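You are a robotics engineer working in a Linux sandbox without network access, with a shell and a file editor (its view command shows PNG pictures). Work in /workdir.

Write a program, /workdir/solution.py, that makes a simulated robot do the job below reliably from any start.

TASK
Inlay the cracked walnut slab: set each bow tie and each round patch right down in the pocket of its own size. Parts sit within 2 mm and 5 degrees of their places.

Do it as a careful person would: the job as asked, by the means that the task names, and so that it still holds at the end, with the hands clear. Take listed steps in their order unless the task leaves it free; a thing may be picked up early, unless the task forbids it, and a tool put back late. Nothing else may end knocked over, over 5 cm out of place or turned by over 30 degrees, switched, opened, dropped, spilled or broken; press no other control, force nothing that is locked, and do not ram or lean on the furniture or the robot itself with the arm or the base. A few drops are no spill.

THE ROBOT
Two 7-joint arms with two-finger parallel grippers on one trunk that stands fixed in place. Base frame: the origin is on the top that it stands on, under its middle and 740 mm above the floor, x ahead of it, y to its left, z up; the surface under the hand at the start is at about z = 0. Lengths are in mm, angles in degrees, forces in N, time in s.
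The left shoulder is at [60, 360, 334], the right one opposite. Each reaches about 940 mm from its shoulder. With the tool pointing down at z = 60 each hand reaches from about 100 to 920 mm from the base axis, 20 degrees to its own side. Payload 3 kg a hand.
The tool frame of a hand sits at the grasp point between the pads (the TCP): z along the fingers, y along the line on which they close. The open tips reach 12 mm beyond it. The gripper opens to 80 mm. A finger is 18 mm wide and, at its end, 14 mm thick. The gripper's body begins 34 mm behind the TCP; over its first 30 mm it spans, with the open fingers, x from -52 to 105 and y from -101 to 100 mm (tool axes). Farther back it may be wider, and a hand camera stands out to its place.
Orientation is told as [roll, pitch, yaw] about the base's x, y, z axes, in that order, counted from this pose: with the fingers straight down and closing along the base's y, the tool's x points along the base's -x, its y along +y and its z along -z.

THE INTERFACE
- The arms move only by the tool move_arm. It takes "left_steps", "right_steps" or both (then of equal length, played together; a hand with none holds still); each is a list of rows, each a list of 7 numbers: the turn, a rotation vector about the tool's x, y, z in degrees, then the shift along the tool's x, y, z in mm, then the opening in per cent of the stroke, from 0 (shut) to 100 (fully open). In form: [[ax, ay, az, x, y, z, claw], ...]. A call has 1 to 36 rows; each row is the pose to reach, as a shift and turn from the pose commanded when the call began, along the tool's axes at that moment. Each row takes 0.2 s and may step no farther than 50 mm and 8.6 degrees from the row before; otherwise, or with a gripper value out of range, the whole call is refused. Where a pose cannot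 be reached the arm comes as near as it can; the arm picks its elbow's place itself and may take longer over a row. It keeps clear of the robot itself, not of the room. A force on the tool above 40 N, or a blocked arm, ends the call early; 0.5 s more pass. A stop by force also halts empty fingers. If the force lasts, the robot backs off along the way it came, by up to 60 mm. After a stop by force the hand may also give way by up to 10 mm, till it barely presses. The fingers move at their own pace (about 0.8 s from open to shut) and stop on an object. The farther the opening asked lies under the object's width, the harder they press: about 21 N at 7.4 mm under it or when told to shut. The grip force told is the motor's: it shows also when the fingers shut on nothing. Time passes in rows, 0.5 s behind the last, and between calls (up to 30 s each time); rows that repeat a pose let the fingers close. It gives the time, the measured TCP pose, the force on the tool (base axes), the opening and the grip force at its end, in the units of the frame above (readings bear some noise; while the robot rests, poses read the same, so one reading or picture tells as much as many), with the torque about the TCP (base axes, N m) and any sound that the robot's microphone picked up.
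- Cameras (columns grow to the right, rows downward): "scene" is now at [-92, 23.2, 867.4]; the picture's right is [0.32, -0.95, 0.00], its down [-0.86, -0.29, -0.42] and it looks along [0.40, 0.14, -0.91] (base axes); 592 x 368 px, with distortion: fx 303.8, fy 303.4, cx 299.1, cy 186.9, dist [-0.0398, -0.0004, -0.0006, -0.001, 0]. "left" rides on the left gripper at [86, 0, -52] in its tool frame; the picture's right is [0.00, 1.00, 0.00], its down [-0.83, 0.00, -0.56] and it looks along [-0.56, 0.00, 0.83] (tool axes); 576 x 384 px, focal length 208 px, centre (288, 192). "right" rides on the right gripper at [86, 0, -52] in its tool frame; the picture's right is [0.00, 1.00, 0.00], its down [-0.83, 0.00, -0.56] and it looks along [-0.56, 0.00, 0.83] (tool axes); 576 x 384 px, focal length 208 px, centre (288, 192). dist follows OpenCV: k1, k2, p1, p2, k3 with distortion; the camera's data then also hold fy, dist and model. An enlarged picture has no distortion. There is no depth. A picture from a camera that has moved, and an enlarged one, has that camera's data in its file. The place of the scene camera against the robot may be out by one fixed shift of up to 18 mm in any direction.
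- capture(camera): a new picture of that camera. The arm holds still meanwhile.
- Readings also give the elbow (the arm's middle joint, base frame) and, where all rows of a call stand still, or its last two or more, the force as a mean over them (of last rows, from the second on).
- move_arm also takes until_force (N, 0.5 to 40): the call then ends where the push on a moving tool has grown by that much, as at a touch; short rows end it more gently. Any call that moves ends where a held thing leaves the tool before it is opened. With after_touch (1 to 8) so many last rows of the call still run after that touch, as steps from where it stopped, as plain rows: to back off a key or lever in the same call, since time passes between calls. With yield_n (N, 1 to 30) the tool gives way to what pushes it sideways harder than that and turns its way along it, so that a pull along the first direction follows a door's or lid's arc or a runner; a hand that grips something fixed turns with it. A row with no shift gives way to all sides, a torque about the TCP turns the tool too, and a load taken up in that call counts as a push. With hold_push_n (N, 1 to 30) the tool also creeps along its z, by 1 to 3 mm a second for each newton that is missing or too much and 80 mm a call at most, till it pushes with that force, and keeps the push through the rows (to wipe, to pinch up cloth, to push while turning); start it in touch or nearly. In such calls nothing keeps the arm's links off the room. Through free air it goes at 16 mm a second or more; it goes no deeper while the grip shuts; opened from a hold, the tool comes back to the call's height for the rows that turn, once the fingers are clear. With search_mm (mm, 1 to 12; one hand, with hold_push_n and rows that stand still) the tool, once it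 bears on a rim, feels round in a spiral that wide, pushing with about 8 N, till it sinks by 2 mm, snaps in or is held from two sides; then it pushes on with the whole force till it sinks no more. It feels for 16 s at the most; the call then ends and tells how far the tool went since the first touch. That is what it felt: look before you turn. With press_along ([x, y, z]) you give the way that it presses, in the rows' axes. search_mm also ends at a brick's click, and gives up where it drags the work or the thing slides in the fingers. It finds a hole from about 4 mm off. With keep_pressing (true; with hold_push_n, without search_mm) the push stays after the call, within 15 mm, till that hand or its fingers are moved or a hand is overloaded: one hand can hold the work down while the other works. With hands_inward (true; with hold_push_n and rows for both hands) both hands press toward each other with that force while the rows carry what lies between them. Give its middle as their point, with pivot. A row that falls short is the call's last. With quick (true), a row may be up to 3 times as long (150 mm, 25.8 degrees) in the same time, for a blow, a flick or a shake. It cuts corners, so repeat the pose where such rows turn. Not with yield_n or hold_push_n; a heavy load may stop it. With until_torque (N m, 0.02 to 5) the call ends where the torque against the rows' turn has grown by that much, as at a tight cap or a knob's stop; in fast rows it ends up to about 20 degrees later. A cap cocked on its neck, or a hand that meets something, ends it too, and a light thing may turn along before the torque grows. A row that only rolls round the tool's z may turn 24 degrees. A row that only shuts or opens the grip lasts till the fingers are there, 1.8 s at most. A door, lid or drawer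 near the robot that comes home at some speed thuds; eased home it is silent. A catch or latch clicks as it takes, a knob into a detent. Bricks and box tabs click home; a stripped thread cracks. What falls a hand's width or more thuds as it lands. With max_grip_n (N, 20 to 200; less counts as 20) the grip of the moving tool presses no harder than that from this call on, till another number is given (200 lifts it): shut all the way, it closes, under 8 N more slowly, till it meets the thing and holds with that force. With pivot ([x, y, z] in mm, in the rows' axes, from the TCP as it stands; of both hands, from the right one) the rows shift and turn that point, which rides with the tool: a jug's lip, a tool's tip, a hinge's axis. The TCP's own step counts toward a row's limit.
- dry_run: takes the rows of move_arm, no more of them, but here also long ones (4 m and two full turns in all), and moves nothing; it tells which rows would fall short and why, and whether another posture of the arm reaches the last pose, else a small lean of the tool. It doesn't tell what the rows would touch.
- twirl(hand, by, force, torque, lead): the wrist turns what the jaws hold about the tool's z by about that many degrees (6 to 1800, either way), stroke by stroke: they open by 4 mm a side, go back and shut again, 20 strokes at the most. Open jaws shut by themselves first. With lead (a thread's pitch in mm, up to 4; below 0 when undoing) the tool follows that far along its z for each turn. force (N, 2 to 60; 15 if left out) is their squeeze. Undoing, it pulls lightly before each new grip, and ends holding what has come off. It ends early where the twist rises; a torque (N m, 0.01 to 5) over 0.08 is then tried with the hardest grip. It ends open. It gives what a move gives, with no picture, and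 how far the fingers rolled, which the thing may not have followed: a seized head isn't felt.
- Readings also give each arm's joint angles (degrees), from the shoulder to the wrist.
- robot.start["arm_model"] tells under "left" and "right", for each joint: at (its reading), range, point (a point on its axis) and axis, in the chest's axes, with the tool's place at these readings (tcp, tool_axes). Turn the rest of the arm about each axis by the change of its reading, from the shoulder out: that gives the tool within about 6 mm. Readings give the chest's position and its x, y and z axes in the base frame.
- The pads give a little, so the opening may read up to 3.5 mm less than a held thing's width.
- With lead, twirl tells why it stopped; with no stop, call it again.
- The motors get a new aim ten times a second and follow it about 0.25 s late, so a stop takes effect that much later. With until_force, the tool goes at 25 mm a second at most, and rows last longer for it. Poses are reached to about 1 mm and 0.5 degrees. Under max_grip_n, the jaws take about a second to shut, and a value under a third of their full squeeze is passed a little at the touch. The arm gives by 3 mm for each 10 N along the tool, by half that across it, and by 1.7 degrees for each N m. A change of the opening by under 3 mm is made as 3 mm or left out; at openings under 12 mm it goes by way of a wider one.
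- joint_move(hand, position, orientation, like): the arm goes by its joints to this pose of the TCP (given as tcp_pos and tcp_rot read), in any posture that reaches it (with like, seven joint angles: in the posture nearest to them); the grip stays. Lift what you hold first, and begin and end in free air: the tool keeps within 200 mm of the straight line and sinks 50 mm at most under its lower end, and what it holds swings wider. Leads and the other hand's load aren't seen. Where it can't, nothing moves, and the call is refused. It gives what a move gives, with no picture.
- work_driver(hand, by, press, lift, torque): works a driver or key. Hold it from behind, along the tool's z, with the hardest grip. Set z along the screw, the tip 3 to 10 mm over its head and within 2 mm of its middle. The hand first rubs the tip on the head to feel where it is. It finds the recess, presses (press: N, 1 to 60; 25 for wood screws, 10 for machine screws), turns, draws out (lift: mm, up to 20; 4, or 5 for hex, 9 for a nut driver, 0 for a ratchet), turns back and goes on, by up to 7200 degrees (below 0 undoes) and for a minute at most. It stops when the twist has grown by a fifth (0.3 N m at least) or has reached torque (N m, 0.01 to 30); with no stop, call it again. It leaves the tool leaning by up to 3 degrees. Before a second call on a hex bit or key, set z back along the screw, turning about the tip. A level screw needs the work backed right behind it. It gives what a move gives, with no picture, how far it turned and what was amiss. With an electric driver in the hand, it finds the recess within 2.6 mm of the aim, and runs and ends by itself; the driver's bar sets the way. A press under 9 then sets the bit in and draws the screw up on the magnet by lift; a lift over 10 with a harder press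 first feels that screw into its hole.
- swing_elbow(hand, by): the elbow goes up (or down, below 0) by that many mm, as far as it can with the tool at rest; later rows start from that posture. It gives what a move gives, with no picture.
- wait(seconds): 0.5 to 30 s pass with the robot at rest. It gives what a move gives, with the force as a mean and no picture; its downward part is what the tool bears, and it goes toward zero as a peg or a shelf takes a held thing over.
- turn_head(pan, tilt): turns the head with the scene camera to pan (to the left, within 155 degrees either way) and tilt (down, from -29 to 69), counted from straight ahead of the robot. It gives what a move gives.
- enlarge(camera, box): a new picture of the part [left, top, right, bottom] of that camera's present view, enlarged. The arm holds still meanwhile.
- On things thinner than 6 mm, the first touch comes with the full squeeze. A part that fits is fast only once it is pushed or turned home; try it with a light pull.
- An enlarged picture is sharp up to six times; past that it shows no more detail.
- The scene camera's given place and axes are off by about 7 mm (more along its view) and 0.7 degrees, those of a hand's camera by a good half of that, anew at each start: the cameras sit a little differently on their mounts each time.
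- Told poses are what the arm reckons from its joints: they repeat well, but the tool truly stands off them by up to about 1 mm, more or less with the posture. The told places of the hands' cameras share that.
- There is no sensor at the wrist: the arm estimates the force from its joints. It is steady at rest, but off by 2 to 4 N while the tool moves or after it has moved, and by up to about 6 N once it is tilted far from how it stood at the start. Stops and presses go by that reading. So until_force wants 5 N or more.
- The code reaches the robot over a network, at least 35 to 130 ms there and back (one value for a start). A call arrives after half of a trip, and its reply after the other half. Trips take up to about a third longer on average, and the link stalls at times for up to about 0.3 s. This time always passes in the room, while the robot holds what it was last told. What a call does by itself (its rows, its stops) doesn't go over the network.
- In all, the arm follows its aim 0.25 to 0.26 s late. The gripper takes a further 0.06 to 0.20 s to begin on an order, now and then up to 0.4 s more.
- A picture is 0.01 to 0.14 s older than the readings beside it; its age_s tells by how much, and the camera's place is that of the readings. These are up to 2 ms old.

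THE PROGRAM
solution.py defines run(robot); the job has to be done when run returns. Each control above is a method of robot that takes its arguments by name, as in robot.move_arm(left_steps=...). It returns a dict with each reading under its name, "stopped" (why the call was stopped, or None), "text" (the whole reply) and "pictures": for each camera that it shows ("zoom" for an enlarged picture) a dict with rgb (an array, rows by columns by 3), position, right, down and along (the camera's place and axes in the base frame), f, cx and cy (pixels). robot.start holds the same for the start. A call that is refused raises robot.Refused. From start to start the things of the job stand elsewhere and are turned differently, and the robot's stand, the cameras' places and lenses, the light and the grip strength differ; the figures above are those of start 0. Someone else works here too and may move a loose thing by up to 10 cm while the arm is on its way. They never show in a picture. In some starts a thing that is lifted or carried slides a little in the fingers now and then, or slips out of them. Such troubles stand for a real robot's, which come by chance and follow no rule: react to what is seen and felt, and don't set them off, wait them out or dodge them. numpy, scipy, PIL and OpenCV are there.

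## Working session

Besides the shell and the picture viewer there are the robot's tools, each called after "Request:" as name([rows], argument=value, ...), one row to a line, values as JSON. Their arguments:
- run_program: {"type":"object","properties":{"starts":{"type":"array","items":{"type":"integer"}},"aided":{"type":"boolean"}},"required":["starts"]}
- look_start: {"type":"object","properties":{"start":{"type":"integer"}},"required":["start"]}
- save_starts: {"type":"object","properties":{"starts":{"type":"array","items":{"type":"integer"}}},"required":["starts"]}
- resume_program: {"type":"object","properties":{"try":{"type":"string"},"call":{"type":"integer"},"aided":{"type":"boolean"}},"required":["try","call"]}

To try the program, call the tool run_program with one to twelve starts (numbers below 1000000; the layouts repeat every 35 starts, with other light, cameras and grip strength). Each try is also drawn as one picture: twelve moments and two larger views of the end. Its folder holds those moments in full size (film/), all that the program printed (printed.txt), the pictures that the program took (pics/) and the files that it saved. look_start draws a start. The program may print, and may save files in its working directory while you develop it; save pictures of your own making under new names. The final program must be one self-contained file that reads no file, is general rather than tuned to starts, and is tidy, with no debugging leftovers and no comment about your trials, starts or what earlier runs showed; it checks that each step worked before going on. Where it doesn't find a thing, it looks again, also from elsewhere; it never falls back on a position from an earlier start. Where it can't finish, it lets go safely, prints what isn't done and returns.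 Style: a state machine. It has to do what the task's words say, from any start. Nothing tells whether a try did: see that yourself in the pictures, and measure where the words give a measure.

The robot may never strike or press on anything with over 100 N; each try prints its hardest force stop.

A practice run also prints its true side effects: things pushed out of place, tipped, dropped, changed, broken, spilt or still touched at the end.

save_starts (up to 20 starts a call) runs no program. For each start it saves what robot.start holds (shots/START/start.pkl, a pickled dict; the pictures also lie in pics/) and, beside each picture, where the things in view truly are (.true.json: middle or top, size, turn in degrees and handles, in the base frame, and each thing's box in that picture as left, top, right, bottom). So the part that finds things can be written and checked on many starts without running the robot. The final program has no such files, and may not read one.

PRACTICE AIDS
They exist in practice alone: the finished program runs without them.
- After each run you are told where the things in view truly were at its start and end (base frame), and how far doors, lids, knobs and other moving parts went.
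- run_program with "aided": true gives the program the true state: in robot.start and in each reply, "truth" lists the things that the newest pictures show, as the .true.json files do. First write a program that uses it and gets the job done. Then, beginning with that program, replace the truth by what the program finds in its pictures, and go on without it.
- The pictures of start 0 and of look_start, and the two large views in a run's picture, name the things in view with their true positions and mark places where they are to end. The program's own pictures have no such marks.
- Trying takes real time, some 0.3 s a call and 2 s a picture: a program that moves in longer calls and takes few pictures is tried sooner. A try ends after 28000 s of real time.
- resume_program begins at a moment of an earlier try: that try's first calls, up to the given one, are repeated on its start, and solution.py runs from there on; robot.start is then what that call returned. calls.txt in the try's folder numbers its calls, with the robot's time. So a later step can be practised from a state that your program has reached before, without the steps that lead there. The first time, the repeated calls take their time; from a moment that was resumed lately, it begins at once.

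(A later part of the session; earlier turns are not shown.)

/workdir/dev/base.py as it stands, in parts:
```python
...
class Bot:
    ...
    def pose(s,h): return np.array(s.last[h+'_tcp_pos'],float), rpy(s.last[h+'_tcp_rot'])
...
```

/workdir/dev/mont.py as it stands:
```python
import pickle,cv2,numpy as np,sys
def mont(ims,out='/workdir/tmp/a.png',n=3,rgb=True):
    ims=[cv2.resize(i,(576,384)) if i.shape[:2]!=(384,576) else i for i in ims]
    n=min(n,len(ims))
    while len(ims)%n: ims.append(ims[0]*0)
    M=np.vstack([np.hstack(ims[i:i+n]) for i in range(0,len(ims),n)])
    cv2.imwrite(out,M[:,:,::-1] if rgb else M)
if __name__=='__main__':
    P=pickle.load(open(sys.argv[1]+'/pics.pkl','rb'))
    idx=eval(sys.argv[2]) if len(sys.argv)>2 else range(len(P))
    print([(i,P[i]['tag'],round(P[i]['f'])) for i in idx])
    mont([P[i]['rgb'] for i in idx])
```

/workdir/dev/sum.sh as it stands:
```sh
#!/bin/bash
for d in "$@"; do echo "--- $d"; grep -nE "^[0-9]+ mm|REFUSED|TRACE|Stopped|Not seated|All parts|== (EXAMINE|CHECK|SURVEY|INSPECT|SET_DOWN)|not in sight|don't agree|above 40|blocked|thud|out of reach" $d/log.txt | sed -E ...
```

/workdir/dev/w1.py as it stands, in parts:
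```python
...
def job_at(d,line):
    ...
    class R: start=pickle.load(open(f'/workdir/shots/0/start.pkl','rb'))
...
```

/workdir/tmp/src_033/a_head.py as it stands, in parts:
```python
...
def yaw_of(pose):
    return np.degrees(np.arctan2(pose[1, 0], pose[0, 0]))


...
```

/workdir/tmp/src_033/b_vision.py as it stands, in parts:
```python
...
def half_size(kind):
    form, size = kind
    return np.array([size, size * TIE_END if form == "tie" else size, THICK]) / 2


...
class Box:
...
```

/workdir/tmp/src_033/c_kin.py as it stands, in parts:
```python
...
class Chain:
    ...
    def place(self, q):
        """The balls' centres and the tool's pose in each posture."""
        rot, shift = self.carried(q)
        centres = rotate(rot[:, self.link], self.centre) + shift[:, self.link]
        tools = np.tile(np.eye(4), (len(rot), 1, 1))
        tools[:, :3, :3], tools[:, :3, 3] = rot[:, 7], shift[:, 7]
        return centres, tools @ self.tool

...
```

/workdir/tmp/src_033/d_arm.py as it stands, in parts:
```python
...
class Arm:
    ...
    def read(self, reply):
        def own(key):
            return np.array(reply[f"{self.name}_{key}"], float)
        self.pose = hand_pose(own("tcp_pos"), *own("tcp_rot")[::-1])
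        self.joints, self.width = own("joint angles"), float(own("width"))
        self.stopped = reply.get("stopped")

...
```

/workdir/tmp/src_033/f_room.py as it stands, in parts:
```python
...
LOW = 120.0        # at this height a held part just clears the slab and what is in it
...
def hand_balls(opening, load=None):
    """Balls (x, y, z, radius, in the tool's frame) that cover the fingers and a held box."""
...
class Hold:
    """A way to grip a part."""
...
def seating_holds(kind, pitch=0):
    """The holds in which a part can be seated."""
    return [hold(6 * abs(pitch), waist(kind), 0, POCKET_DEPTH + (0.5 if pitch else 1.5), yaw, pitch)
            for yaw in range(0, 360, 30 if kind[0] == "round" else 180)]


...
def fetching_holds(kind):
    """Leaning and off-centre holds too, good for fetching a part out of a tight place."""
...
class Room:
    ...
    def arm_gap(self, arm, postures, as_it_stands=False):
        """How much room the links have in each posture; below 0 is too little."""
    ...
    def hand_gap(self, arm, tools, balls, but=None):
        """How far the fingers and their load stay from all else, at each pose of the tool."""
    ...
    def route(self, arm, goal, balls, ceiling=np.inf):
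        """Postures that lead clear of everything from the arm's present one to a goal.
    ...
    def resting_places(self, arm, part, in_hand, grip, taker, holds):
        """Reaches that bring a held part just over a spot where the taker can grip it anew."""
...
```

```bash
cd /workdir; dev/sum.sh runs/033_*; echo; grep -n -B12 -A14 "above 40" runs/033_start69/log.txt | cut -c1-330
```

```text
--- runs/033_start65
65:SURVEY |156:SET_DOWN|369:SET_DOWN|726:#502 t712.2 move_ r {'until_force': 10} [178.5, 274.6, 31.6] [0.0, -15.0, 120.4] F [0.2, -0.3, 1.0] w 35.9 q [70, 41, 9, 111, 15, 18, -58] ["right|728:20 mm round patch: the fingers don't get round it|770:INSPECT|778:All parts are seated.|
--- runs/033_start66
62:SURVEY |151:SET_DOWN|391:48 mm bow tie: slipped out of the fingers|401:EXAMINE|468:SURVEY|491:EXAMINE|517:SURVEY|564:SET_DOWN|582:48 mm bow tie: no longer where it was|590:EXAMINE|624:SET_DOWN|651:48 mm bow tie: has shifted|905:INSPECT|911:All parts are seated.|
--- runs/033_start69
66:SURVEY |146:SET_DOWN|366:SET_DOWN|378:EXAMINE|416:SET_DOWN|458:60 mm bow tie: slipped out of the fingers|582:#401 REF it found no way there; no|584:#403 REF it found no way there; no|841:INSPECT|849:All parts are seated.|
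--- runs/033_start70
65:SURVEY |337:SET_DOWN|712:INSPECT|718:All parts are seated.|
--- runs/033_start71
67:SURVEY |636:20 mm round patch: slipped out of the fingers|645:EXAMINE|679:SET_DOWN|710:20 mm round patch: has shifted|752:INSPECT|758:All parts are seated.|
--- runs/033_start72
62:SURVEY |546:25 mm round patch: no grip on it|703:INSPECT|709:All parts are seated.|
--- runs/033_start73
65:SURVEY |149:SET_DOWN|219:72 mm bow tie: no longer where it was|378:SET_DOWN|767:INSPECT|773:All parts are seated.|
--- runs/033_start74
61:SURVEY |156:SET_DOWN|232:72 mm bow tie: slipped out of the fingers|241:EXAMINE|412:#286 t461.6 move_ l {'until_force': 10} [146.7, -242.3, 30.5] [0.0, -15.0, -93.1] F [-0.5, 1.0, -0.7] w 30.0 q [75, 37, 6, 122, -2, 6, -12] ["left|414:60 mm bow tie: the fingers don't get round it|431:SET_DOWN|793:INSPECT|800:All parts are seated.|
--- runs/033_start75
67:SURVEY |673:INSPECT|679:All parts are seated.|
--- runs/033_start76
65:SURVEY |197:72 mm bow tie: no longer where it was|206:EXAMINE|535:SET_DOWN|713:INSPECT|719:All parts are seated.|
--- runs/033_start77
60:SURVEY |154:SET_DOWN|162:84 mm bow tie: slipped out of the fingers|172:EXAMINE|384:SET_DOWN|426:60 mm bow tie: slipped out of the fingers|436:EXAMINE|518:48 mm bow tie: no longer where it was|793:INSPECT|799:All parts are seated.|
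--- runs/033_start84
63:SURVEY |152:SET_DOWN|366:SET_DOWN|727:INSPECT|735:All parts are seated.|
```

View /workdir/runs/033_start66/film.png

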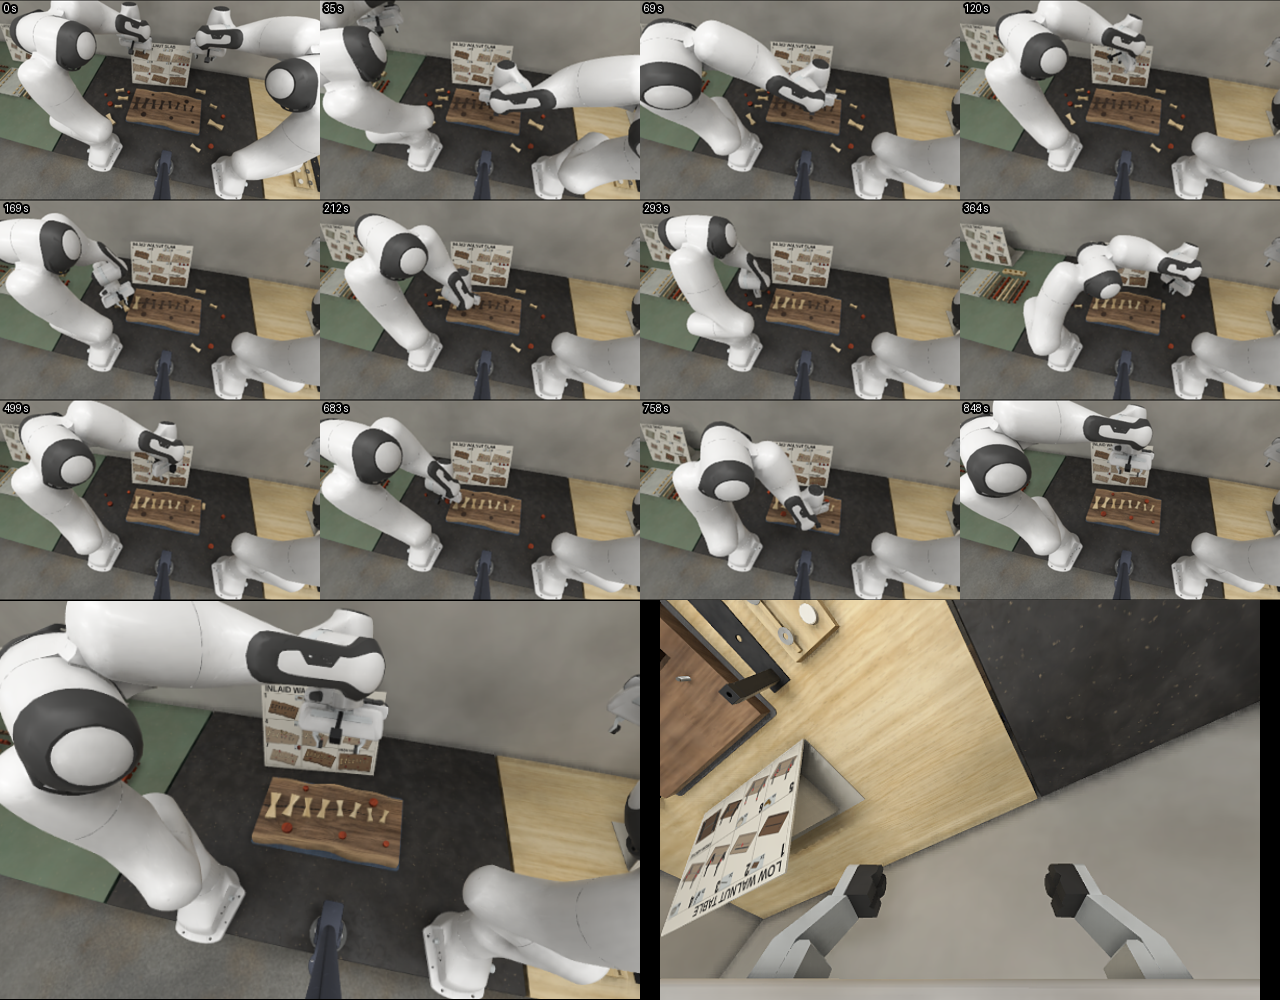

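```bash
cd /workdir; grep -nE "stopped" runs/033_start69/log.txt | grep -v "changed by as much" | cut -c1-300; sed -n 366,378p runs/033_start69/log.txt | cut -c1-330; sed -n 578,590p runs/033_start69/log.txt | cut -c1-250; echo; sed -n 719,733p runs/033_start65/log.txt | cut -c1-330; echo; sed -n 409,416p runs/033_start74/log.txt | cut -c1-330; cat runs/033_start69/printed.txt | tail -5
```

```text
123:#91 t145.9 move_ r {'hold_push_n': 11, 'press_along': [0.0052359638314195805, -0.006981164600572741, 0.9999619232868702], 'search_mm': 1.5} [305.1, 6.8, 52.1] [0.2, -0.4, 3.8] F [-0.1, -0.3, 4.4] w 18.3 q [55, 18, 1, 148, -2, 14, 54] ['the right tool went since the first touch: [-0.3, -0.5, -9.3
332:#231 t352.6 move_ l {'hold_push_n': 11, 'press_along': [0.01047178411624579, 0.010471209941678479, 0.9998903417374224], 'search_mm': 1.5} [336.7, -216.4, 52.4] [-0.3, -1.0, -169.9] F [-0.2, 1.9, 1.1] w 12.4 q [62, 39, 3, 105, -1, 36, -105] ['the left tool went since the first touch: [0.1, 0.1, 0
457:#318 t500.9 move_ l  [400.0, 149.1, 65.8] [0.0, 0.2, 135.0] F [-0.3, 0.7, -1.5] w 0.0 q [28, 11, 3, 155, -3, 13, -191] ['stopped in row 3 (left hand): the held thing left the tool; the commanded pose is now the measured one']
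546:#374 t579.0 move_ l {'hold_push_n': 11, 'press_along': [0.0017453283658983088, -0.001745325707611866, 0.999996953828895], 'search_mm': 1.5} [334.6, -365.9, 52.1] [-0.6, 0.0, -15.0] F [-1.0, 1.0, 2.4] w 10.5 q [62, 65, 13, 59, -13, 57, 60] ['the left tool went since the first touch: [0.0, 0.4, 0.
610:#421 t662.4 move_ r {'until_force': 8} [334.0, -318.5, 62.5] [0.0, -0.3, 8.0] F [-0.4, 0.6, 3.0] w 0.0 q [104, 19, -74, 169, 75, 19, -51] ['stops so far: 1, the hardest at 40 N', 'stopped in row 11 (right hand): the force on the tool passed its limit at 40 N (the readings are from after th']
== SET_DOWN ('tie', 60)
#255 t405.8 joint r  [98.6, -529.4, 48.4] [0.1, 54.9, -74.3] F [1.3, -0.4, -0.8] w 12.4 q [-71, 17, -4, 157, 0, 61, -2] 
#256 enlarge right pic47
  fit measure_in_hand [  99.  -529.8   37.3] -73.4 seen 0.36 agree 0.95
#257 t408.1 move_ r {'until_force': 10} [91.0, -496.6, 31.2] [0.2, 54.2, -74.2] F [1.6, -0.1, 0.1] w 12.4 q [-73, 18, -2, 162, 0, 54, -1] 
#258 t409.6 move_ r {'until_force': 6} [90.6, -497.3, 25.1] [0.1, 54.3, -74.3] F [1.7, 1.0, 2.1] w 12.4 q [-73, 20, -3, 162, 0, 53, -1] ['stopped in row 5 (right hand): the force on the tool changed by as much as was asked; the commanded pose now l']
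#259 t410.9 wait r {'seconds': 0.6} [90.7, -497.4, 25.1] [0.1, 54.3, -74.3] F [1.9, 1.1, 2.1] w 12.4 q [-73, 20, -3, 162, 0, 53, -1] 
#260 t412.1 move_ r  [90.7, -497.4, 25.1] [0.1, 54.3, -74.3] F [1.8, 1.0, 1.0] w 29.4 q [-73, 20, -3, 162, 0, 53, -1] 
#261 t413.1 move_ r  [94.9, -513.0, 36.8] [0.1, 54.3, -74.3] F [0.9, 1.0, -0.4] w 29.4 q [-73, 18, -3, 160, 0, 57, -1] 
#262 t413.9 move_ r  [99.7, -530.5, 48.4] [0.0, 54.9, -74.4] F [0.4, 2.7, 0.0] w 29.4 q [-72, 17, -3, 157, 0, 61, -1] 
  cpu 16.4
== CHOOSE ('tie', 60)
== EXAMINE ('tie', 60)
== CARRY ('tie', 48)
#398 t615.2 joint r  [223.8, -514.9, 92.6] [2.0, 7.6, 84.3] F [-0.5, 0.6, 1.7] w 10.5 q [-33, 5, 8, 160, 149, -17, 101] 
#399 t617.4 joint r  [246.5, -499.0, 119.7] [-2.3, 7.3, 76.6] F [0.2, -0.2, 1.9] w 10.5 q [6, -1, -28, 159, 158, -20, 101] 
#400 t619.5 joint r  [253.7, -453.5, 120.2] [0.1, 0.1, 70.3] F [0.1, -0.3, 2.1] w 10.5 q [63, -7, -82, 159, 161, -23, 108] 
#401 joint_move REFUSED it found no way there; nothing moved
#402 t620.9 wait r {'seconds': 0.6} [253.7, -453.6, 120.1] [0.1, 0.1, 70.4] F [0.4, -0.2, 1.9] w 10.5 q [63, -7, -82, 159, 161, -23, 108] 
#403 joint_move REFUSED it found no way there; nothing moved
#404 t622.6 wait r {'seconds': 0.6} [253.7, -453.6, 120.1] [0.1, 0.1, 70.4] F [0.1, -0.3, 1.9] w 10.5 q [63, -7, -82, 159, 161, -23, 108] 
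#405 t624.4 joint r  [272.2, -466.0, 111.3] [-1.4, 5.7, 107.2] F [-0.2, 1.9, 1.3] w 10.5 q [76, -5, -89, 159, 152, -19, 86] 
  OFF 25 mm 12 deg [  84.   -2. -101.  158.  161.  -18.   74.]
#406 t626.4 joint r  [305.6, -479.4, 119.9] [1.8, 14.4, 144.6] F [-0.5, 1.6, 2.7] w 10.5 q [103, 4, -119, 158, 165, -12, 34] 
#407 t627.9 joint r  [360.0, -480.0, 134.4] [20.0, 16.8, -155.7] F [0.2, -0.2, 2.7] w 10.5 q [108, 12, -112, 161, 138, 0, 19] 
#408 t629.5 joint r  [404.2, -428.9, 141.9] [27.3, 1.9, -99.4] F [-0.2, -0.9, 1.2] w 10.5 q [113, 20, -106, 164, 116, 13, -3] 

#497 t705.5 joint r  [362.9, 171.5, 172.2] [3.0, -11.6, 91.9] F [0.3, -1.8, -0.4] w 0.0 q [56, 20, 4, 120, 14, 33, -44] 
#498 t707.5 joint r  [182.0, 268.0, 64.9] [0.0, -15.0, 119.9] F [-0.3, -0.7, 1.0] w 0.0 q [70, 36, 8, 114, 16, 20, -57] 
#499 t709.6 move_ r  [181.0, 268.3, 64.6] [0.0, -15.0, 119.9] F [0.2, -0.5, 0.9] w 35.9 q [70, 36, 8, 114, 16, 20, -57] 
#500 enlarge right pic76
  fit fit_part [177.5 276.2  10.4] 0.0 seen 1.0 agree 1.0
== PICK ('round', 20)
#501 t710.9 move_ r {'until_force': 10} [180.4, 269.8, 49.0] [0.0, -15.0, 119.9] F [-0.5, -1.0, 1.4] w 35.9 q [70, 38, 9, 113, 16, 19, -57] 
#502 t712.2 move_ r {'until_force': 10} [178.5, 274.6, 31.6] [0.0, -15.0, 120.4] F [0.2, -0.3, 1.0] w 35.9 q [70, 41, 9, 111, 15, 18, -58] ["right hand out of reach, approached as far as the arm can: row 2 (row 2: the arm would meet the robot's body; "]
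#503 t713.2 move_ r  [183.5, 266.1, 64.0] [0.0, -15.0, 119.8] F [-1.2, 1.6, -0.5] w 35.9 q [70, 36, 9, 114, 15, 20, -57] 
20 mm round patch: the fingers don't get round it
== CHOOSE ('round', 20)
  way right [177.5, 276.2, 24.3, -30.0] tilt 15 cost 248 w 20 36 taker None
== APPROACH ('round', 20)
#504 t715.8 joint r  [186.9, 270.4, 65.2] [0.1, -14.9, 149.9] F [-0.7, -0.6, 0.8] w 35.9 q [54, 40, 23, 108, 0, 30, -78] 
#505 t716.8 move_ r  [186.7, 270.6, 65.5] [0.1, -14.9, 150.0] F [-1.0, -0.8, 0.7] w 35.9 q [54, 40, 23, 108, 0, 30, -78] 

  fit fit_part [ 147.  -246.4   10.4] 87.3 seen 1.0 agree 1.0
== PICK ('tie', 60)
#285 t460.3 move_ l {'until_force': 10} [147.5, -240.1, 43.6] [0.1, -15.0, -92.6] F [-0.3, 0.3, -0.3] w 30.0 q [75, 35, 6, 123, -1, 7, -12] 
#286 t461.6 move_ l {'until_force': 10} [146.7, -242.3, 30.5] [0.0, -15.0, -93.1] F [-0.5, 1.0, -0.7] w 30.0 q [75, 37, 6, 122, -2, 6, -12] ["left hand out of reach, approached as far as the arm can: row 2 (row 2: the arm would meet the robot's body; s"]
#287 t462.6 move_ l  [147.2, -235.6, 60.1] [0.0, -15.0, -92.5] F [-1.3, 0.4, -0.3] w 30.0 q [74, 32, 7, 125, -1, 8, -12] 
60 mm bow tie: the fingers don't get round it
== CHOOSE ('tie', 60)
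  way left [147.0, -246.4, 19.8, 87.3] tilt 30 cost 120 w 13.6 29.6 taker left
```

```bash
cd /workdir; sed -n 566,577p runs/033_start69/log.txt | cut -c1-250; echo ...;  sed -n 591,616p runs/033_start69/log.txt | cut -c1-330;  grep -n "^== CHOOSE" -A1 runs/033_start69/log.txt | grep way | cut -c1-120; sed -n 420,432p runs/033_start69/log.txt | cut -c1-200
```

```text
#390 t605.3 joint r  [220.9, -497.5, 65.4] [0.1, -0.1, 90.4] F [-0.5, 0.5, 2.0] w 29.8 q [-65, 11, 35, 160, 150, -13, 88] 
#391 t606.4 move_ r  [221.6, -497.7, 65.6] [0.1, 0.1, 90.2] F [0.3, 0.1, 1.0] w 27.0 q [-65, 11, 35, 160, 150, -13, 89] 
#392 enlarge right pic64
  fit fit_part [ 222.8 -498.3   10.5] -89.4 seen 1.0 agree 1.0
== PICK ('tie', 48)
#393 t607.8 move_ r {'until_force': 10} [222.6, -498.3, 48.8] [0.0, 0.0, 90.7] F [-0.6, 1.1, 3.1] w 27.0 q [-52, 13, 24, 160, 143, -9, 97] 
#394 t609.5 move_ r {'until_force': 10} [223.3, -498.0, 23.2] [0.0, -0.1, 90.7] F [-0.6, 0.4, 1.9] w 27.0 q [-34, 18, 8, 159, 142, -4, 101] 
#395 t610.9 move_ r  [223.3, -497.9, 23.2] [0.0, -0.1, 90.7] F [-0.3, 0.4, 2.0] w 10.8 q [-34, 18, 8, 159, 142, -4, 100] 
#396 t612.2 move_ r  [222.2, -498.6, 66.0] [0.0, 0.0, 90.7] F [-0.4, 0.6, 1.9] w 10.8 q [-67, 11, 38, 160, 148, -13, 90] 
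#397 enlarge right pic65
  fit measure_in_hand [ 222.7 -498.9   52.7] -89.6 seen 0.6 agree 1.0
  inhand [ 0.3 -0.5 13.3] [-0.005 -0.004 -1.   ]
...
#409 t631.2 joint r  [400.6, -357.6, 127.4] [16.0, -9.7, -44.7] F [-0.7, 0.1, 0.2] w 10.5 q [118, 27, -100, 167, 94, 25, -25] 
#410 t632.6 joint r  [347.3, -316.7, 99.8] [-0.1, -0.5, 8.1] F [0.6, 0.8, 1.5] w 10.5 q [125, 32, -95, 170, 70, 34, -45] 
== AIM ('tie', 48)
#411 enlarge right pic66
  fit measure_in_hand [ 348.  -316.6   84.5] -171.9 seen 0.59 agree 0.99
#412 enlarge right pic67
  fit fit_pocket [ 334.2 -318.    39.2] 8.0 seen 0.75 agree 1.0
  inhand [-0.6  0.  15.3] [-0.005 -0.002 -1.   ]
  pocket [334.2, -318.0, 39.0, 8.0] goal [333.6, -318.1, 54.8, -172.0]
== INSERT ('tie', 48)
#413 t633.9 move_ r  [334.0, -317.5, 85.3] [-0.3, 0.0, 7.9] F [0.2, 0.8, 0.6] w 10.5 q [122, 29, -90, 171, 73, 30, -47] 
#414 t635.1 move_ r {'until_force': 12} [333.7, -318.6, 71.6] [0.0, -0.6, 8.0] F [0.1, 0.4, 1.0] w 10.5 q [114, 26, -82, 170, 78, 26, -51] 
#415 t636.5 move_ r {'until_force': 7} [333.2, -318.3, 63.2] [-0.1, -0.6, 7.9] F [1.3, 1.4, 1.8] w 10.5 q [109, 26, -76, 169, 80, 25, -54] ['stopped in row 4 (right hand): the force on the tool changed by as much as was asked; the commanded pose now l']
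#416 t654.4 move_ r {'hold_push_n': 11, 'press_along': [0.01047178411624579, 0.0017452326684366166, 0.9999436463623115], 'search_mm': 1.5} [333.7, -318.4, 54.3] [0.0, -0.3, 8.0] F [2.4, 7.0, 5.5] w 10.5 q [101, 23, -69, 168, 82, 22, -56] ['the right tool went since the first touch: [0.0, -0.1, -0.2]']
#417 t655.6 wait r {'seconds': 0.6} [333.7, -318.4, 54.3] [0.0, -0.3, 8.0] F [2.3, 6.7, 5.5] w 10.5 q [101, 23, -69, 168, 82, 22, -56] 
#418 t657.2 move_ r  [333.7, -318.3, 54.3] [0.0, -0.3, 8.0] F [0.8, -0.4, 0.3] w 20.5 q [101, 23, -69, 168, 82, 22, -56] 
#419 t658.5 move_ r  [332.3, -321.2, 79.4] [0.0, -0.3, 7.9] F [1.2, 0.5, 0.4] w 20.5 q [119, 21, -90, 171, 70, 23, -46] 
== PRESS ('tie', 48)
#420 t659.7 move_ r  [332.3, -321.1, 79.3] [0.0, -0.3, 8.0] F [1.4, 0.5, 0.4] w 0.0 q [119, 21, -90, 171, 70, 23, -46] 
#421 t662.4 move_ r {'until_force': 8} [334.0, -318.5, 62.5] [0.0, -0.3, 8.0] F [-0.4, 0.6, 3.0] w 0.0 q [104, 19, -74, 169, 75, 19, -51] ['stops so far: 1, the hardest at 40 N', 'stopped in row 11 (right hand): the force on the tool passed its limit at 40 N (the readings are from after th']
#422 t663.4 move_ r  [333.9, -318.6, 94.2] [0.0, -0.3, 7.9] F [-1.5, 0.8, 1.0] w 0.0 q [129, 25, -99, 172, 66, 27, -43] ['stops so far: 1, the hardest at 40 N']
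== CHOOSE ('tie', 48)
  way right [195.0, 121.5, 23.4, 180.0] tilt 0 cost 34 w 35 51 taker None
== APPROACH ('round', 35)
#423 t667.0 joint r  [393.7, -214.2, 145.1] [-0.2, -0.5, 7.7] F [-0.6, 0.2, 1.6] w 0.0 q [133, 35, -99, 158, 56, 43, -23] ['stops so far: 1, the hardest at 40 N']
#424 t668.8 joint r  [328.2, -143.2, 73.8] [-12.9, 11.8, 2.3] F [-0.5, 0.4, 1.3] w 0.0 q [109, 19, -63, 153, 25, 38, 19] ['stops so far: 1, the hardest at 40 N']
88-  way right [287.3, -569.5, 23.5, -94.3] tilt 0 cost 52 w 19.4 35.4 taker None
132-  way right [122.2, 21.1, 18.1, -112.6] tilt 8 cost 82 w 17.4 33.4 taker left
162-  way right [420.0, 209.6, 23.5, -135.0] tilt 0 cost 5 w 17.4 33.4 taker None
200-  way left [342.9, 115.0, 23.4, 98.3] tilt 0 cost 20 w 15.5 31.5 taker None
246-  way right [419.4, -519.9, 23.6, 107.6] tilt 0 cost 35 w 15.5 31.5 taker None
293-  way left [428.7, 107.2, 23.5, 84.8] tilt 0 cost 45 w 13.6 29.6 taker None
341-  way right [89.7, -496.2, 24.3, 105.5] tilt 55 cost 161 w 13.6 29.6 taker left
401-  way right [90.9, -496.9, 24.3, 105.2] tilt 55 cost 161 w 13.6 29.6 taker left
438-  way left [400.0, 149.6, 23.5, -45.0] tilt 0 cost 18 w 13.6 29.6 taker None
469-  way left [428.0, 125.0, 23.4, 115.8] tilt 0 cost 3 w 13.6 29.6 taker None
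510-  way left [284.1, 156.5, 23.5, -101.8] tilt 0 cost 138 w 11.7 27.7 taker None
555-  way right [221.6, -497.6, 23.4, -89.6] tilt 0 cost 358 w 11.7 27.7 taker None
613-  way right [195.0, 121.5, 23.4, 180.0] tilt 0 cost 34 w 35 51 taker None
653-  way right [164.9, -592.6, 23.4, 60.0] tilt 0 cost 216 w 30 46 taker None
695-  way right [355.6, -577.8, 23.4, -180.0] tilt 0 cost 263 w 25 41 taker None
738-  way left [300.7, 257.0, 24.3, -30.0] tilt 15 cost 368 w 20 36 taker None
790-  way right [179.2, 271.2, 24.3, -60.0] tilt 15 cost 241 w 20 36 taker None
#287 t453.0 joint r  [240.9, -511.0, 72.1] [9.9, 52.7, 27.1] F [0.5, 1.8, 0.4] w 13.0 q [-41, 14, 19, 155, -36, 66, -12] 
#288 t454.3 joint r  [306.6, -466.2, 71.7] [10.8, 51.0, 58.7] F [-0.8, 0.9, 1.9] w 13.0 q [-36, 15, 31, 154, -49, 66, -14] 
#289 t455.4 joint r  [364.7, -387.5, 74.9] [10.3, 49.4, 89.2] F [1.6, -0.3, 2.0] w 13.0 q [-26, 16, 38, 153, -60, 66, -18] 
#290 t457.3 joint r  [396.6, -280.1, 82.8] [8.3, 49.1, 118.4] F [0.4, -0.3, 2.8] w 13.0 q [-15, 16, 45, 152, -72, 65, -22] 
#291 t458.4 joint r  [387.1, -151.4, 97.4] [5.0, 49.7, 146.5] F [0.7, -1.2, 2.1] w 13.0 q [-6, 17, 53, 151, -84, 64, -26] 
#292 t459.5 joint r  [326.0, -21.0, 119.9] [1.0, 52.8, 173.1] F [2.0, -2.5, 1.4] w 13.0 q [4, 18, 62, 150, -96, 64, -29] 
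#293 t461.1 joint r  [363.9, 35.7, 102.0] [2.9, 47.9, 158.0] F [0.9, -0.4, 2.7] w 13.0 q [27, 27, 39, 131, -78, 67, -33] 
#294 t462.5 joint r  [392.4, 81.7, 74.8] [7.2, 48.7, 147.8] F [1.1, 0.2, 2.0] w 13.0 q [49, 37, 18, 112, -62, 72, -37] 
#295 t464.1 joint r  [401.2, 149.2, 79.8] [2.9, 52.6, 136.8] F [1.8, -1.2, 3.2] w 13.0 q [71, 46, -3, 92, -46, 76, -41] 
#296 enlarge right pic53
  fit measure_in_hand [400.8 149.6  66.1] 134.3 seen 0.42 agree 1.0
#297 t466.6 move_ r {'until_force': 10} [399.3, 149.0, 35.9] [-1.5, 54.4, 134.1] F [0.8, 0.1, 2.4] w 13.0 q [72, 51, -4, 91, -48, 73, -36] 
#298 t468.7 move_ r {'until_force': 6} [400.7, 149.4, 24.8] [-1.1, 54.0, 133.9] F [0.9, -1.3, 3.3] w 13.0 q [72, 53, -3, 90, -48, 73, -36] ['stopped in row 6 (right hand): the force on the tool change
```

```bash
cd /workdir; cat dev/w1.py | head -30; sed -n 358,367p runs/033_start69/log.txt | cut -c1-200; sed -n 410,420p runs/033_start69/log.txt | cut -c1-200
```

```text
"""offline: the Job as it stood at a line of a run's log"""
exec(open('/workdir/dev/w0.py').read())
import re
np.set_printoptions(suppress=True,precision=1,linewidth=200)
def job_at(d,line):
    L=open(f'/workdir/runs/{d}/log.txt').read().split('\n'); k=sum(l.startswith('== ') for l in L[:line-1]); S=pickle.load(open(f'/workdir/runs/{d}/state.pkl','rb')); st=S[k-1][2]
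    class R: start=pickle.load(open(f'/workdir/shots/0/start.pkl','rb'))
    j=Job(R); r=j.room
    for a in j.arms: a.joints=a.parked
    r.slab=Box(st['slab'],np.array([235,133,19.5]))
    lf=st['leaflet']; r.leaflet=leaflet_boxes(moved(lf,[0,0,-26.5]) if lf[2,3]<30 else lf@frame([0,0,-lf[2,3]]))
    r.pockets=[Pocket(*p) for p in st['pockets']]; r.parts=[Part(*p) for p in st['parts']]; j.in_hand=st['in_hand']
    m=next(m for l in L[:line-1][::-1] for m in [re.match(r'#\d+ t\S+ (?:joint|move_) (\w) .*?(\[[^][]*\]) (\[[^][]*\]) F .* w (\S+) q (\[.*?\])',l)] if m)
    a=j.arm=j.arms[m[1]=='r']; a.joints=np.array(eval(m[5]),float); a.width=float(m[4]); a.pose=hand_pose(eval(m[2]),*eval(m[3])[::-1])
    q=a.chain.postures(a.pose,0)
    if len(q): a.joints=q[np.abs(q-a.joints).max(1).argmin()]
    kind=eval(L[line-1].split(' ',2)[2]); j.pocket=next((p for p in r.pockets if p.kind==kind and not p.filled),None)
    if j.in_hand is not None: j.part=Part(kind,a.pose@j.in_hand)
    return j,L
#251 t385.8 move_ r {'until_force': 10} [89.6, -497.4, 24.7] [-0.4, 55.1, -74.7] F [0.5, 0.7, -0.2] w 30.1 q [-72, 20, -4, 161, 0, 54, -1] 
#252 t387.2 move_ r  [89.6, -497.5, 24.8] [0.1, 54.8, -74.3] F [1.0, 0.1, 1.1] w 12.7 q [-72, 20, -4, 161, 0, 53, -2] 
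#253 t388.5 move_ r  [100.2, -530.6, 49.0] [0.1, 54.8, -74.3] F [1.6, -0.7, -0.8] w 12.7 q [-71, 17, -4, 157, 0, 61, -1] 
#254 enlarge right pic46
  fit measure_in_hand [ 100.  -529.3   32.2] -74.2 seen 0.53 agree 0.71
  fit measure_in_hand [ 100.4 -529.9   33.6] -74.2 seen 0.52 agree 0.71
  fit measure_in_hand [ 100.8 -531.1   38.1] -73.5 seen 0.39 agree 0.89
  inhand [-9.3  0.4  5.7] [ 0.874  0.046 -0.484]
== SET_DOWN ('tie', 60)
#255 t405.8 joint r  [98.6, -529.4, 48.4] [0.1, 54.9, -74.3] F [1.3, -0.4, -0.8] w 12.4 q [-71, 17, -4, 157, 0, 61, -2] 
#280 t444.5 move_ r {'until_force': 10} [90.1, -496.6, 23.6] [0.2, 54.7, -74.2] F [1.5, 1.0, 0.8] w 29.4 q [-73, 20, -2, 161, 0, 53, -1] 
#281 t445.9 move_ r  [90.2, -496.9, 23.7] [0.8, 55.0, -73.7] F [1.2, 0.7, 0.8] w 13.0 q [-73, 20, -2, 161, 0, 53, -2] 
#282 t447.1 move_ r  [99.9, -531.0, 48.8] [-0.4, 54.9, -74.7] F [-0.1, 1.4, 0.9] w 13.0 q [-72, 17, -3, 157, 0, 61, -1] 
#283 enlarge right pic52
  fit measure_in_hand [ 100.4 -531.    34.8] -73.9 seen 0.42 agree 0.91
  inhand [-11.5   0.5   8. ] [ 0.796  0.027 -0.605]
== SET_DOWN ('tie', 60)
#284 t449.2 joint r  [100.6, -531.0, 78.9] [-0.4, 55.0, -74.7] F [0.8, 1.4, -0.6] w 13.0 q [-72, 10, -3, 158, -1, 66, 0] 
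#285 t450.4 joint r  [134.2, -531.8, 76.3] [3.0, 55.0, -40.6] F [1.2, 0.0, 0.3] w 13.0 q [-62, 12, 4, 157, -12, 66, -4] 
#286 t451.7 joint r  [181.3, -529.0, 73.6] [7.2, 54.1, -6.1] F [0.7, 0.1, 1.6] w 13.0 q [-52, 13, 12, 156, -24, 66, -8] 
#287 t453.0 joint r  [240.9, -511.0, 72.1] [9.9, 52.7, 27.1] F [0.5, 1.8, 0.4] w 13.0 q [-41, 14, 19, 155, -36, 66, -12] 
```

```bash
cd /workdir; cat > tmp/t.py <<'EOF'
exec(open('/workdir/dev/w1.py').read().split("if __name__")[0])
for line in (366,416):
    j,L=job_at('033_start69',line); R=j.room; arm=j.arm; part=j.part
    grip=Hold(0,np.eye(4),13.6)
    ways=R.resting_places(arm,part,j.in_hand,grip,j.arms[0],seating_holds(part.kind))
    print(line,len(ways),arm.joints)
    balls=hand_balls(arm.width,Box(j.in_hand,half_size(part.kind)))
    print(' start',R.arm_gap(arm,arm.joints,True),R.hand_gap(arm,arm.pose,balls))
    for w in ways[:6]:
        t=time.time(); r=R.route(arm,w.posture,balls,LOW+5)
        print('  ',w.pose[:3,3],round(yaw_of(w.pose)),round(w.cost),w.posture,'gap',R.arm_gap(arm,w.posture,True),R.hand_gap(arm,w.start,balls),None if r is None else arm.chain.place(r)[1][:,:3,3].round().tolist(),round(time.time()-t,1))
    if not ways:
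        ways=R.resting_places(arm,part,j.in_hand,grip,arm,fetching_holds(part.kind)); print('fallback',len(ways))
EOF
python3 tmp/t.py
```

```text
366 0 [-72.9  16.7  -2.5 157.   -0.4  61.1  -1. ]
 start [21.4] [23.9]
fallback 0
416 5 [-71.7  16.9  -3.5 156.9  -0.2  61.1  -1. ]
 start [21.4] [22.8]
   [401.1 149.8  29.5] -43 76 [ 71.8  46.4  -3.6  92.2 -45.2  75.7 -41. ] gap [61.5] [55.] [[100.0, -531.0, 79.0], [326.0, -20.0, 120.0], [401.0, 150.0, 79.0]] 0.6
   [400.9 149.   29.5] -88 85 [ 63.9  66.5  -0.6  52.7 -20.3 109.6 -25. ] gap [37.7] [55.] [[250.0, -191.0, 120.0], [326.0, -21.0, 120.0], [401.0, 149.0, 79.0]] 0.6
   [400.7 150.5  29.5] 2 124 [ 72.8  34.   -8.8 116.4 -84.7  43.1 -41. ] gap [51.5] [55.] [[100.0, -531.0, 79.0], [325.0, -20.0, 120.0], [401.0, 151.0, 80.0]] 0.6
   [399.1 150.3  29.5] 92 158 [ -7.   64.6  58.5 131.6   3.7 -22.5 103. ] gap [16.5] [55.] [[220.0, -531.0, 99.0], [406.0, -160.0, 120.0], [340.0, 125.0, 120.0], [459.0, 254.0, 129.0], [399.0, 150.0, 79.0]] 3.1
   [399.8 150.7  29.5] 47 261 [  55.3   30.9    1.2  119.1 -153.4   24.5  -19. ] gap [49.] [55.] [[220.0, -531.0, 99.0], [406.0, -160.0, 120.0], [400.0, 151.0, 79.0]] 1.9
```

```bash
cd /workdir; sed -n 388,660p runs/033_start66/log.txt | grep -vE "^#[0-9]+ t.*(joint|move_|wait)" | cut -c1-210 | grep -vE "fit fit_pocket|pocket \[|inhand|== (AIM|INSERT|PRESS|CARRY|PICK)" | sed -E 's/leaflet \[.*//' | head -90; sed -n 389,390p runs/033_start66/log.txt | cut -c1-200
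```

```text
48 mm bow tie: slipped out of the fingers
== RECOVER ('tie', 48)
#267 enlarge left pic51
  strays [('tie', [436.0, -200.0, 10.0], 1203)] 
  parts 6 [(48, [315.9, 382.1, 10.5, -77.0]), (35, [322.9, 446.7, 10.4, 0.0]), (30, [166.6, -255.3, 10.4, 0.0]), (25, [382.5, -333.4, 10.4, -0.0]), (20, [442.7, 349.4, 10.4, 0.0]), (20, [388.7, 506.6, 10.4, 0.0
== CHOOSE ('tie', 48)
== EXAMINE ('tie', 48)
#269 enlarge left pic52
#273 enlarge left pic53
#276 enlarge left pic54
#280 enlarge left pic55
  strays [] 
  parts 6 [(48, [315.9, 382.1, 10.5, -77.0]), (35, [322.9, 446.7, 10.4, 0.0]), (30, [166.6, -255.3, 10.4, 0.0]), (25, [382.5, -333.4, 10.4, -0.0]), (20, [442.7, 349.4, 10.4, 0.0]), (20, [388.7, 506.6, 10.4, 0.0
== CHOOSE ('tie', 48)
  way right [315.9, 382.1, 23.5, -77.0] tilt 0 cost 76 w 11.7 27.7 taker None
== APPROACH ('tie', 48)
#293 enlarge right pic56
  fit fit_part [316.2 382.1  11.2] -76.5 seen 1.0 agree 1.0
#298 enlarge right pic57
  fit measure_in_hand [315.5 382.6  53.3] -76.5 seen 0.57 agree 1.0
#305 enlarge right pic58
  fit measure_in_hand [ 370.4 -112.2   86.5] -15.0 seen 0.57 agree 0.96
#306 enlarge right pic59
== CHOOSE ('tie', 48)
== SURVEY ('tie', 48)
#320 enlarge right pic60
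#322 enlarge right pic61
#325 enlarge right pic62
#327 enlarge right pic63
#331 enlarge left pic64
#333 enlarge left pic65
  strays [('tie', [246.0, -43.0, 50.0], 221)] 
  parts 5 [(35, [322.3, 446.7, 10.4, -0.0]), (30, [166.8, -255.5, 10.5, 0.0]), (25, [382.8, -333.1, 10.4, -0.0]), (20, [443.1, 349.4, 10.4, -0.0]), (20, [388.4, 506.8, 10.4, -0.0])]
  cpu 3.9
== CHOOSE ('tie', 48)
== EXAMINE ('tie', 48)
#337 enlarge left pic66
#342 enlarge left pic67
#348 enlarge left pic68
#354 enlarge left pic69
  strays [] 
  parts 5 [(35, [322.3, 446.7, 10.4, -0.0]), (30, [166.8, -255.5, 10.5, 0.0]), (25, [382.8, -333.1, 10.4, -0.0]), (20, [443.1, 349.4, 10.4, -0.0]), (20, [388.4, 506.8, 10.4, -0.0])]
  cpu 5.5
== CHOOSE ('tie', 48)
== SURVEY ('tie', 48)
  OFF 3 mm 21 deg [ 13.  -2.  -2. 124.   8.  63. -70.]
  OFF 2 mm 16 deg [ 46.  -1.  -8. 117.   7.  74.  35.]
#362 enlarge right pic70
#364 enlarge right pic71
#367 enlarge right pic72
#369 enlarge right pic73
#374 enlarge left pic74
#376 enlarge left pic75
  strays [('tie', [243.0, -107.0, 50.0], 76), ('tie', [465.0, 208.0, 50.0], 61), ('tie', [476.0, 36.0, 50.0], 45), ('tie', [237.0, 251.0, 50.0], 33), ('tie', [250.0, 186.0, 50.0], 28), ('tie', [471.0, -103.0, 5
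  parts 6 [(48, [436.1, -198.9, 10.4, -1.4]), (35, [323.2, 447.0, 10.4, -0.0]), (30, [166.8, -255.1, 10.4, 0.0]), (25, [383.0, -333.5, 10.4, 0.0]), (20, [442.9, 349.5, 10.4, 0.0]), (20, [388.9, 506.8, 10.4, -0.
  cpu 4.1
== CHOOSE ('tie', 48)
  way right [436.1, -198.9, 16.9, -91.4] tilt 0 cost 70 w 48 64 taker left
== APPROACH ('tie', 48)
#383 enlarge right pic76
  fit fit_part [ 435.8 -200.1   10.3] -1.4 seen 1.0 agree 0.69
#388 enlarge right pic77
  fit measure_in_hand [ 435.7 -196.9   49.8] -1.3 seen 0.61 agree 0.87
== SET_DOWN ('tie', 48)
#390 enlarge right pic78
  fit measure_in_hand [ 439.3 -239.6   65. ] -45.6 seen 0.62 agree 0.85
== CHOOSE ('tie', 48)
  way right [440.0, -239.9, 23.5, 135.0] tilt 0 cost 3 w 11.7 27.7 taker None
== APPROACH ('tie', 48)
#400 enlarge right pic79
  fit fit_part [ 439.3 -240.9    9.6] -45.2 seen 1.0 agree 0.4
48 mm bow tie: no longer where it was
== RECOVER ('tie', 48)
#403 enlarge right pic80
  strays [('tie', [439.0, -243.0, 10.0], 1232), ('tie', [471.0, -109.0, 50.0], 12), ('tie', [473.0, -77.0, 50.0], 9), ('tie', [462.0, -155.0, 50.0], 8)] 
  parts 5 [(35, [323.2, 447.0, 10.4, -0.0]), (30, [166.8, -255.1, 10.4, 0.0]), (25, [382.5, -333.9, 10.4, -0.0]), (20, [442.9, 349.5, 10.4, 0.0]), (20, [388.9, 506.8, 10.4, -0.0])]
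== CHOOSE ('tie', 48)
== EXAMINE ('tie', 48)
#405 enlarge right pic81
#409 enlarge right pic82
#411 enlarge right pic83
#419 enlarge left pic84
  strays [('tie', [471.0, -109.0, 50.0], 12), ('tie', [473.0, -77.0, 50.0], 9), ('tie', [462.0, -155.0, 50.0], 8)] 
  parts 6 [(48, [438.7, -242.5, 9.1, -45.6, 90]), (35, [323.2, 447.0, 10.4, -0.0]), (30, [166.8, -255.1, 10.4, 0.0]), (25, [382.5, -333.9, 10.4, -0.0]), (20, [442.9, 349.5, 10.4, 0.0]), (20, [388.9, 506.8, 10.4
== CHOOSE ('tie', 48)
  way left [435.5, -245.7, 20.0, 44.4] tilt 35 cost 127 w 48.0 64.0 taker left
== APPROACH ('tie', 48)
#422 enlarge left pic85
  fit fit_part [ 439.3 -241.5    9.4] -46.0 seen 1.0 agree 1.0
#427 enlarge left pic86
#261 t358.8 joint l  [418.4, -205.2, 84.5] [-0.2, -0.1, -149.0] F [1.5, -0.6, 1.1] w 0.0 q [54, 40, 4, 99, -4, 42, -89] ['stopped (left hand): the held thing left the tool; the commanded pose is now t
#262 t359.9 wait r {'seconds': 0.6} [490.0, -619.3, 429.1] [0.2, 0.1, -29.9] F [0.1, 0.9, 0.1] w 80.0 q [-30, -11, -1, 116, 0, 74, -1] 
```

```bash
cd /workdir; python3 dev/mont.py runs/033_start66 "[52,53,54,55,76,78]"; sed -n 140,300p src/e_find.py
```

```text
[(52, '#269', 579), (53, '#273', 649), (54, '#276', 649), (55, '#280', 655), (76, '#383', 841), (78, '#390', 709)]
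                      loss="soft_l1", f_scale=0.3).x
    return step(x[:6]), places(x), np.median(np.abs(misfit(x)))


def fit_part(view, part, reach=4.0):
    """Fit a part that lies still."""
    spin = 4 if part.kind[0] == "tie" else 0
    slack = [1.5, 1.5, 1.5, 2, 2, spin / 2] if part.examined else [3, 3, 0.6, 0, 0, spin]
    return fit_shape(view, view.stuff(part.kind[0]), part_shape(part.kind), part.pose, slack, reach,
                     stretch=0.004)


def find_parts(view, low, high, slab):
    """The parts that lie flat on the bench in an area."""
    foot, top = grid(low, high, 3), grid(low, high, THICK - 3)
    shown = visible(view, top) & (slab.distance(top) > -12)
    parts = []
    for form in FORMS:
        mask, kinds = view.stuff(form), [k for k in KINDS if k[0] == form]
        plan = np.minimum(view.sample(mask, foot), view.sample(mask, top)) * shown
        for kind, place, yaw, _ in find_outlines(plan, low, kinds, 0.5):
            guess = upright([*place, THICK / 2], yaw)
            fits = {k: fit_part(view, Part(k, guess)) for k in kinds if abs(k[1] - kind[1]) <= 12}
            kind, fit = max(fits.items(), key=lambda item: item[1].agree)
            if fit.seen > 0.6 and fit.agree > 0.75:
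                parts.append(Part(kind, fit.pose))
    return parts


def covered(view, parts, margin):
    """The pixels that show one of these parts, grown by a margin in mm."""
    image = np.zeros(view.light.shape, np.uint8)
    for part in parts:
        if view.pixels_per_mm(part.pose[:3, 3]) < view.f / 60:
            for piece in layers(part.kind, [(z * (THICK / 2 + margin), -margin) for z in (-1, 1)]):
                uv = view.project(apply(part.pose, piece))
                cv2.fillConvexPoly(image, cv2.convexHull(np.int32(np.round(uv))), 1)
    return image


def find_strays(view, low, high, slab, known):
    """Where an area shows the wood of a part that is none of the known ones."""
    points = grid(low, high, THICK / 2)
    points[..., 2] += SLAB_TOP * (slab.distance(points) < 0)
    free = visible(view, points) & (view.sample(covered(view, known, 4), points) == 0)
    free &= np.abs(points[..., 1] - slab.pose[1, 3]) < BENCH_SIDE
    unlike_slab = 1 - view.sample(view.walnut(), points)
    strays = []
    for form in FORMS:
        plan = np.uint8((view.sample(view.stuff(form), points) > 0.6) & free)
        plan = cv2.morphologyEx(plan, cv2.MORPH_OPEN, np.ones((7, 7)))
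        count, labels = cv2.connectedComponents(plan)
        for blob in (labels == label for label in range(1, count)):
            weight = unlike_slab[blob] + (1 if form == "round" else 0.02)
            if 170 < blob.sum() < 12000:
                strays.append(Stray(form, np.average(points[blob], 0, weight), weight.sum()))
    return strays


def settled(kind, pose):
    """A part's pose, with the axes that its symmetry leaves free pointing upward."""
    axes = pose[:3, :3]
    if kind[0] == "round" and tilt_of(pose) > 3:
        axes = axes @ turn([0, 0, np.degrees(np.arctan2(axes[2, 1], axes[2, 0]))])
    flips = [np.diag(f) for f in ((1, 1, 1), (1, -1, -1), (-1, 1, -1), (-1, -1, 1))]
    axes = max((axes @ flip for flip in flips), key=lambda a: a[2, 2] + np.abs(a[2]) @ a[2] * 4)
    return frame(pose[:3, 3], axes)


def lying(kind, pose, floor=0.0):
    """The part as it lies on a floor, on the face that is lowest in a pose."""
    axes = settled(kind, pose)[:3, :3]
    up = axes[2].argmax()
    axes = Rotation.align_vectors([UP], [axes[:, up]])[0].as_matrix() @ axes
    return Part(kind, frame([*pose[:2, 3], floor + half_size(kind)[up]], axes),
                examined=bool(floor or up != 2))


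class Shadows:
    """What several views show of one wood near a place, cast onto a level grid."""

    def __init__(self, views, form, place, floor, known):
        self.floor, self.middle = floor, np.r_[place[:2], floor + THICK / 2]
        points = grid(np.round(place[:2]) - 110, np.round(place[:2]) + 110, self.middle[2])
        self.low, self.eyes = points[0, 0, :2], [view.pose[:3, 3] for view in views]
        self.shown = np.array([visible(view, points)
                               & (view.sample(covered(view, known, 1.5), points) == 0)
                               for view in views])
        self.wood = self.shown & [view.sample(view.stuff(form), points) > 0.5 for view in views]
        self.worth = np.float32(2.5 * self.wood - 1.5 * self.shown)[:, ::2, ::2].copy()

    def cast(self, kind, pose):
        """The outline that each view would show of a part."""
        images = np.zeros(self.wood.shape, np.uint8)
        for piece in coarse_shape(kind):
            points = np.maximum(apply(pose, piece), [-np.inf, -np.inf, self.floor])
            for image, eye in zip(images, self.eyes):
                rays = points - eye
                flat = eye[:2] + rays[:, :2] * (self.middle[2] - eye[2]) / rays[:, 2:] - self.low
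                cv2.fillConvexPoly(image, cv2.convexHull(np.int32(flat * 16)), 1, shift=4)
        return images

    def slide(self, kind, axes, foot):
        """The best level shift of a part with its lowest point at a height: (score, pose)."""
        depth = -min((piece @ axes[2]).min() for piece in coarse_shape(kind))
        pose = frame([*self.middle[:2], foot + depth], axes)
        outlines = np.float32(self.cast(kind, pose)[:, 40:-40:2, 40:-40:2])
        score = sum(cv2.matchTemplate(*pair, cv2.TM_CCORR) for pair in zip(self.worth, outlines))
        row, column = np.unravel_index(score.argmax(), score.shape)
        return score.max(), moved(pose, [2 * column - 40, 2 * row - 40, 0])

    def misfit(self, kind, pose):
        """The share by which a part's outlines and the wood in and close round them differ."""
        outlines = self.cast(kind, pose)
        near = np.array([cv2.dilate(outline, np.ones((11, 11))) for outline in outlines])
        both = np.count_nonzero(outlines & self.wood)
        either = np.count_nonzero(outlines & self.shown | near & self.wood)
        sunk = (self.floor - POCKET_DEPTH * (self.floor > 0)
                - min(apply(pose, piece)[:, 2].min() for piece in coarse_shape(kind)))
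        return 1 - both / (either + 100) + 0.01 * max(sunk, 0)

    def polish(self, kind, pose, level=False):
        """The pose near a given one that fits best; with level, without a change of tilt."""
        def changed(x):
            return frame(pose[:3, 3] + x[:3], turn(x[3:]) @ pose[:3, :3])
        sizes = [2, 2, 0, 0, 0, 5] if level else [3, 3, 3, 10, 10, 10]
        options = {"initial_simplex": np.vstack([np.zeros(6), np.diag(sizes)]),
                   "xatol": 0.3, "fatol": 0.002}
        return changed(minimize(lambda x: self.misfit(kind, changed(x)), np.zeros(6),
                                method="Nelder-Mead", options=options).x)

    def best(self, kind):
        """The part of a kind that fits best, however it lies: (misfit, part)."""
        turns = product(range(0, 180, 15), (0, -15, 15, -35, 35, -60, 60, 90),
                        (0, 90, 30, -30) if kind[0] == "tie" else (0,))
        turns = Rotation.from_euler("ZYX", list(turns), degrees=True).as_matrix()
        feet = self.floor + np.array([-6, 0, 9] if self.floor else [0])
        tries = [self.slide(kind, axes, foot) for axes, foot in product(turns, feet)]
        poses = [self.polish(kind, pose) for _, pose in sorted(tries, key=lambda t: -t[0])[:8]]
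        free = self.polish(kind, min(poses, key=lambda pose: self.misfit(kind, pose)))
        found = [(self.misfit(kind, free) + 0.025, Part(kind, settled(kind, free), examined=True))]
        for part in (lying(kind, pose, self.floor) for pose in poses):
            part.pose = self.polish(kind, part.pose, level=True)
            found.append((self.misfit(kind, part.pose), part))
        return min(found, key=lambda f: f[0])


def find_any_pose(views, kinds, place, slab, known):
    """The part near a place, however it lies, whose outline best matches several views; or None."""
    outside = slab.distance([*place[:2], SLAB_TOP / 2])
    floors = [0.0] * int(outside > -19) + [SLAB_TOP] * int(outside < 25)
    shadows = [Shadows(views, kinds[0][0], place, floor, known) for floor in floors]
    misfit, part = min((s.best(kind) for s, kind in product(shadows, kinds)), key=lambda f: f[0])
    around = apply(part.pose, corners(part.box.half + 4))
    in_view = sum(view.sees(around).mean() > 0.6 for view in views)
    return part if misfit < 0.28 and in_view > 1 else None
```

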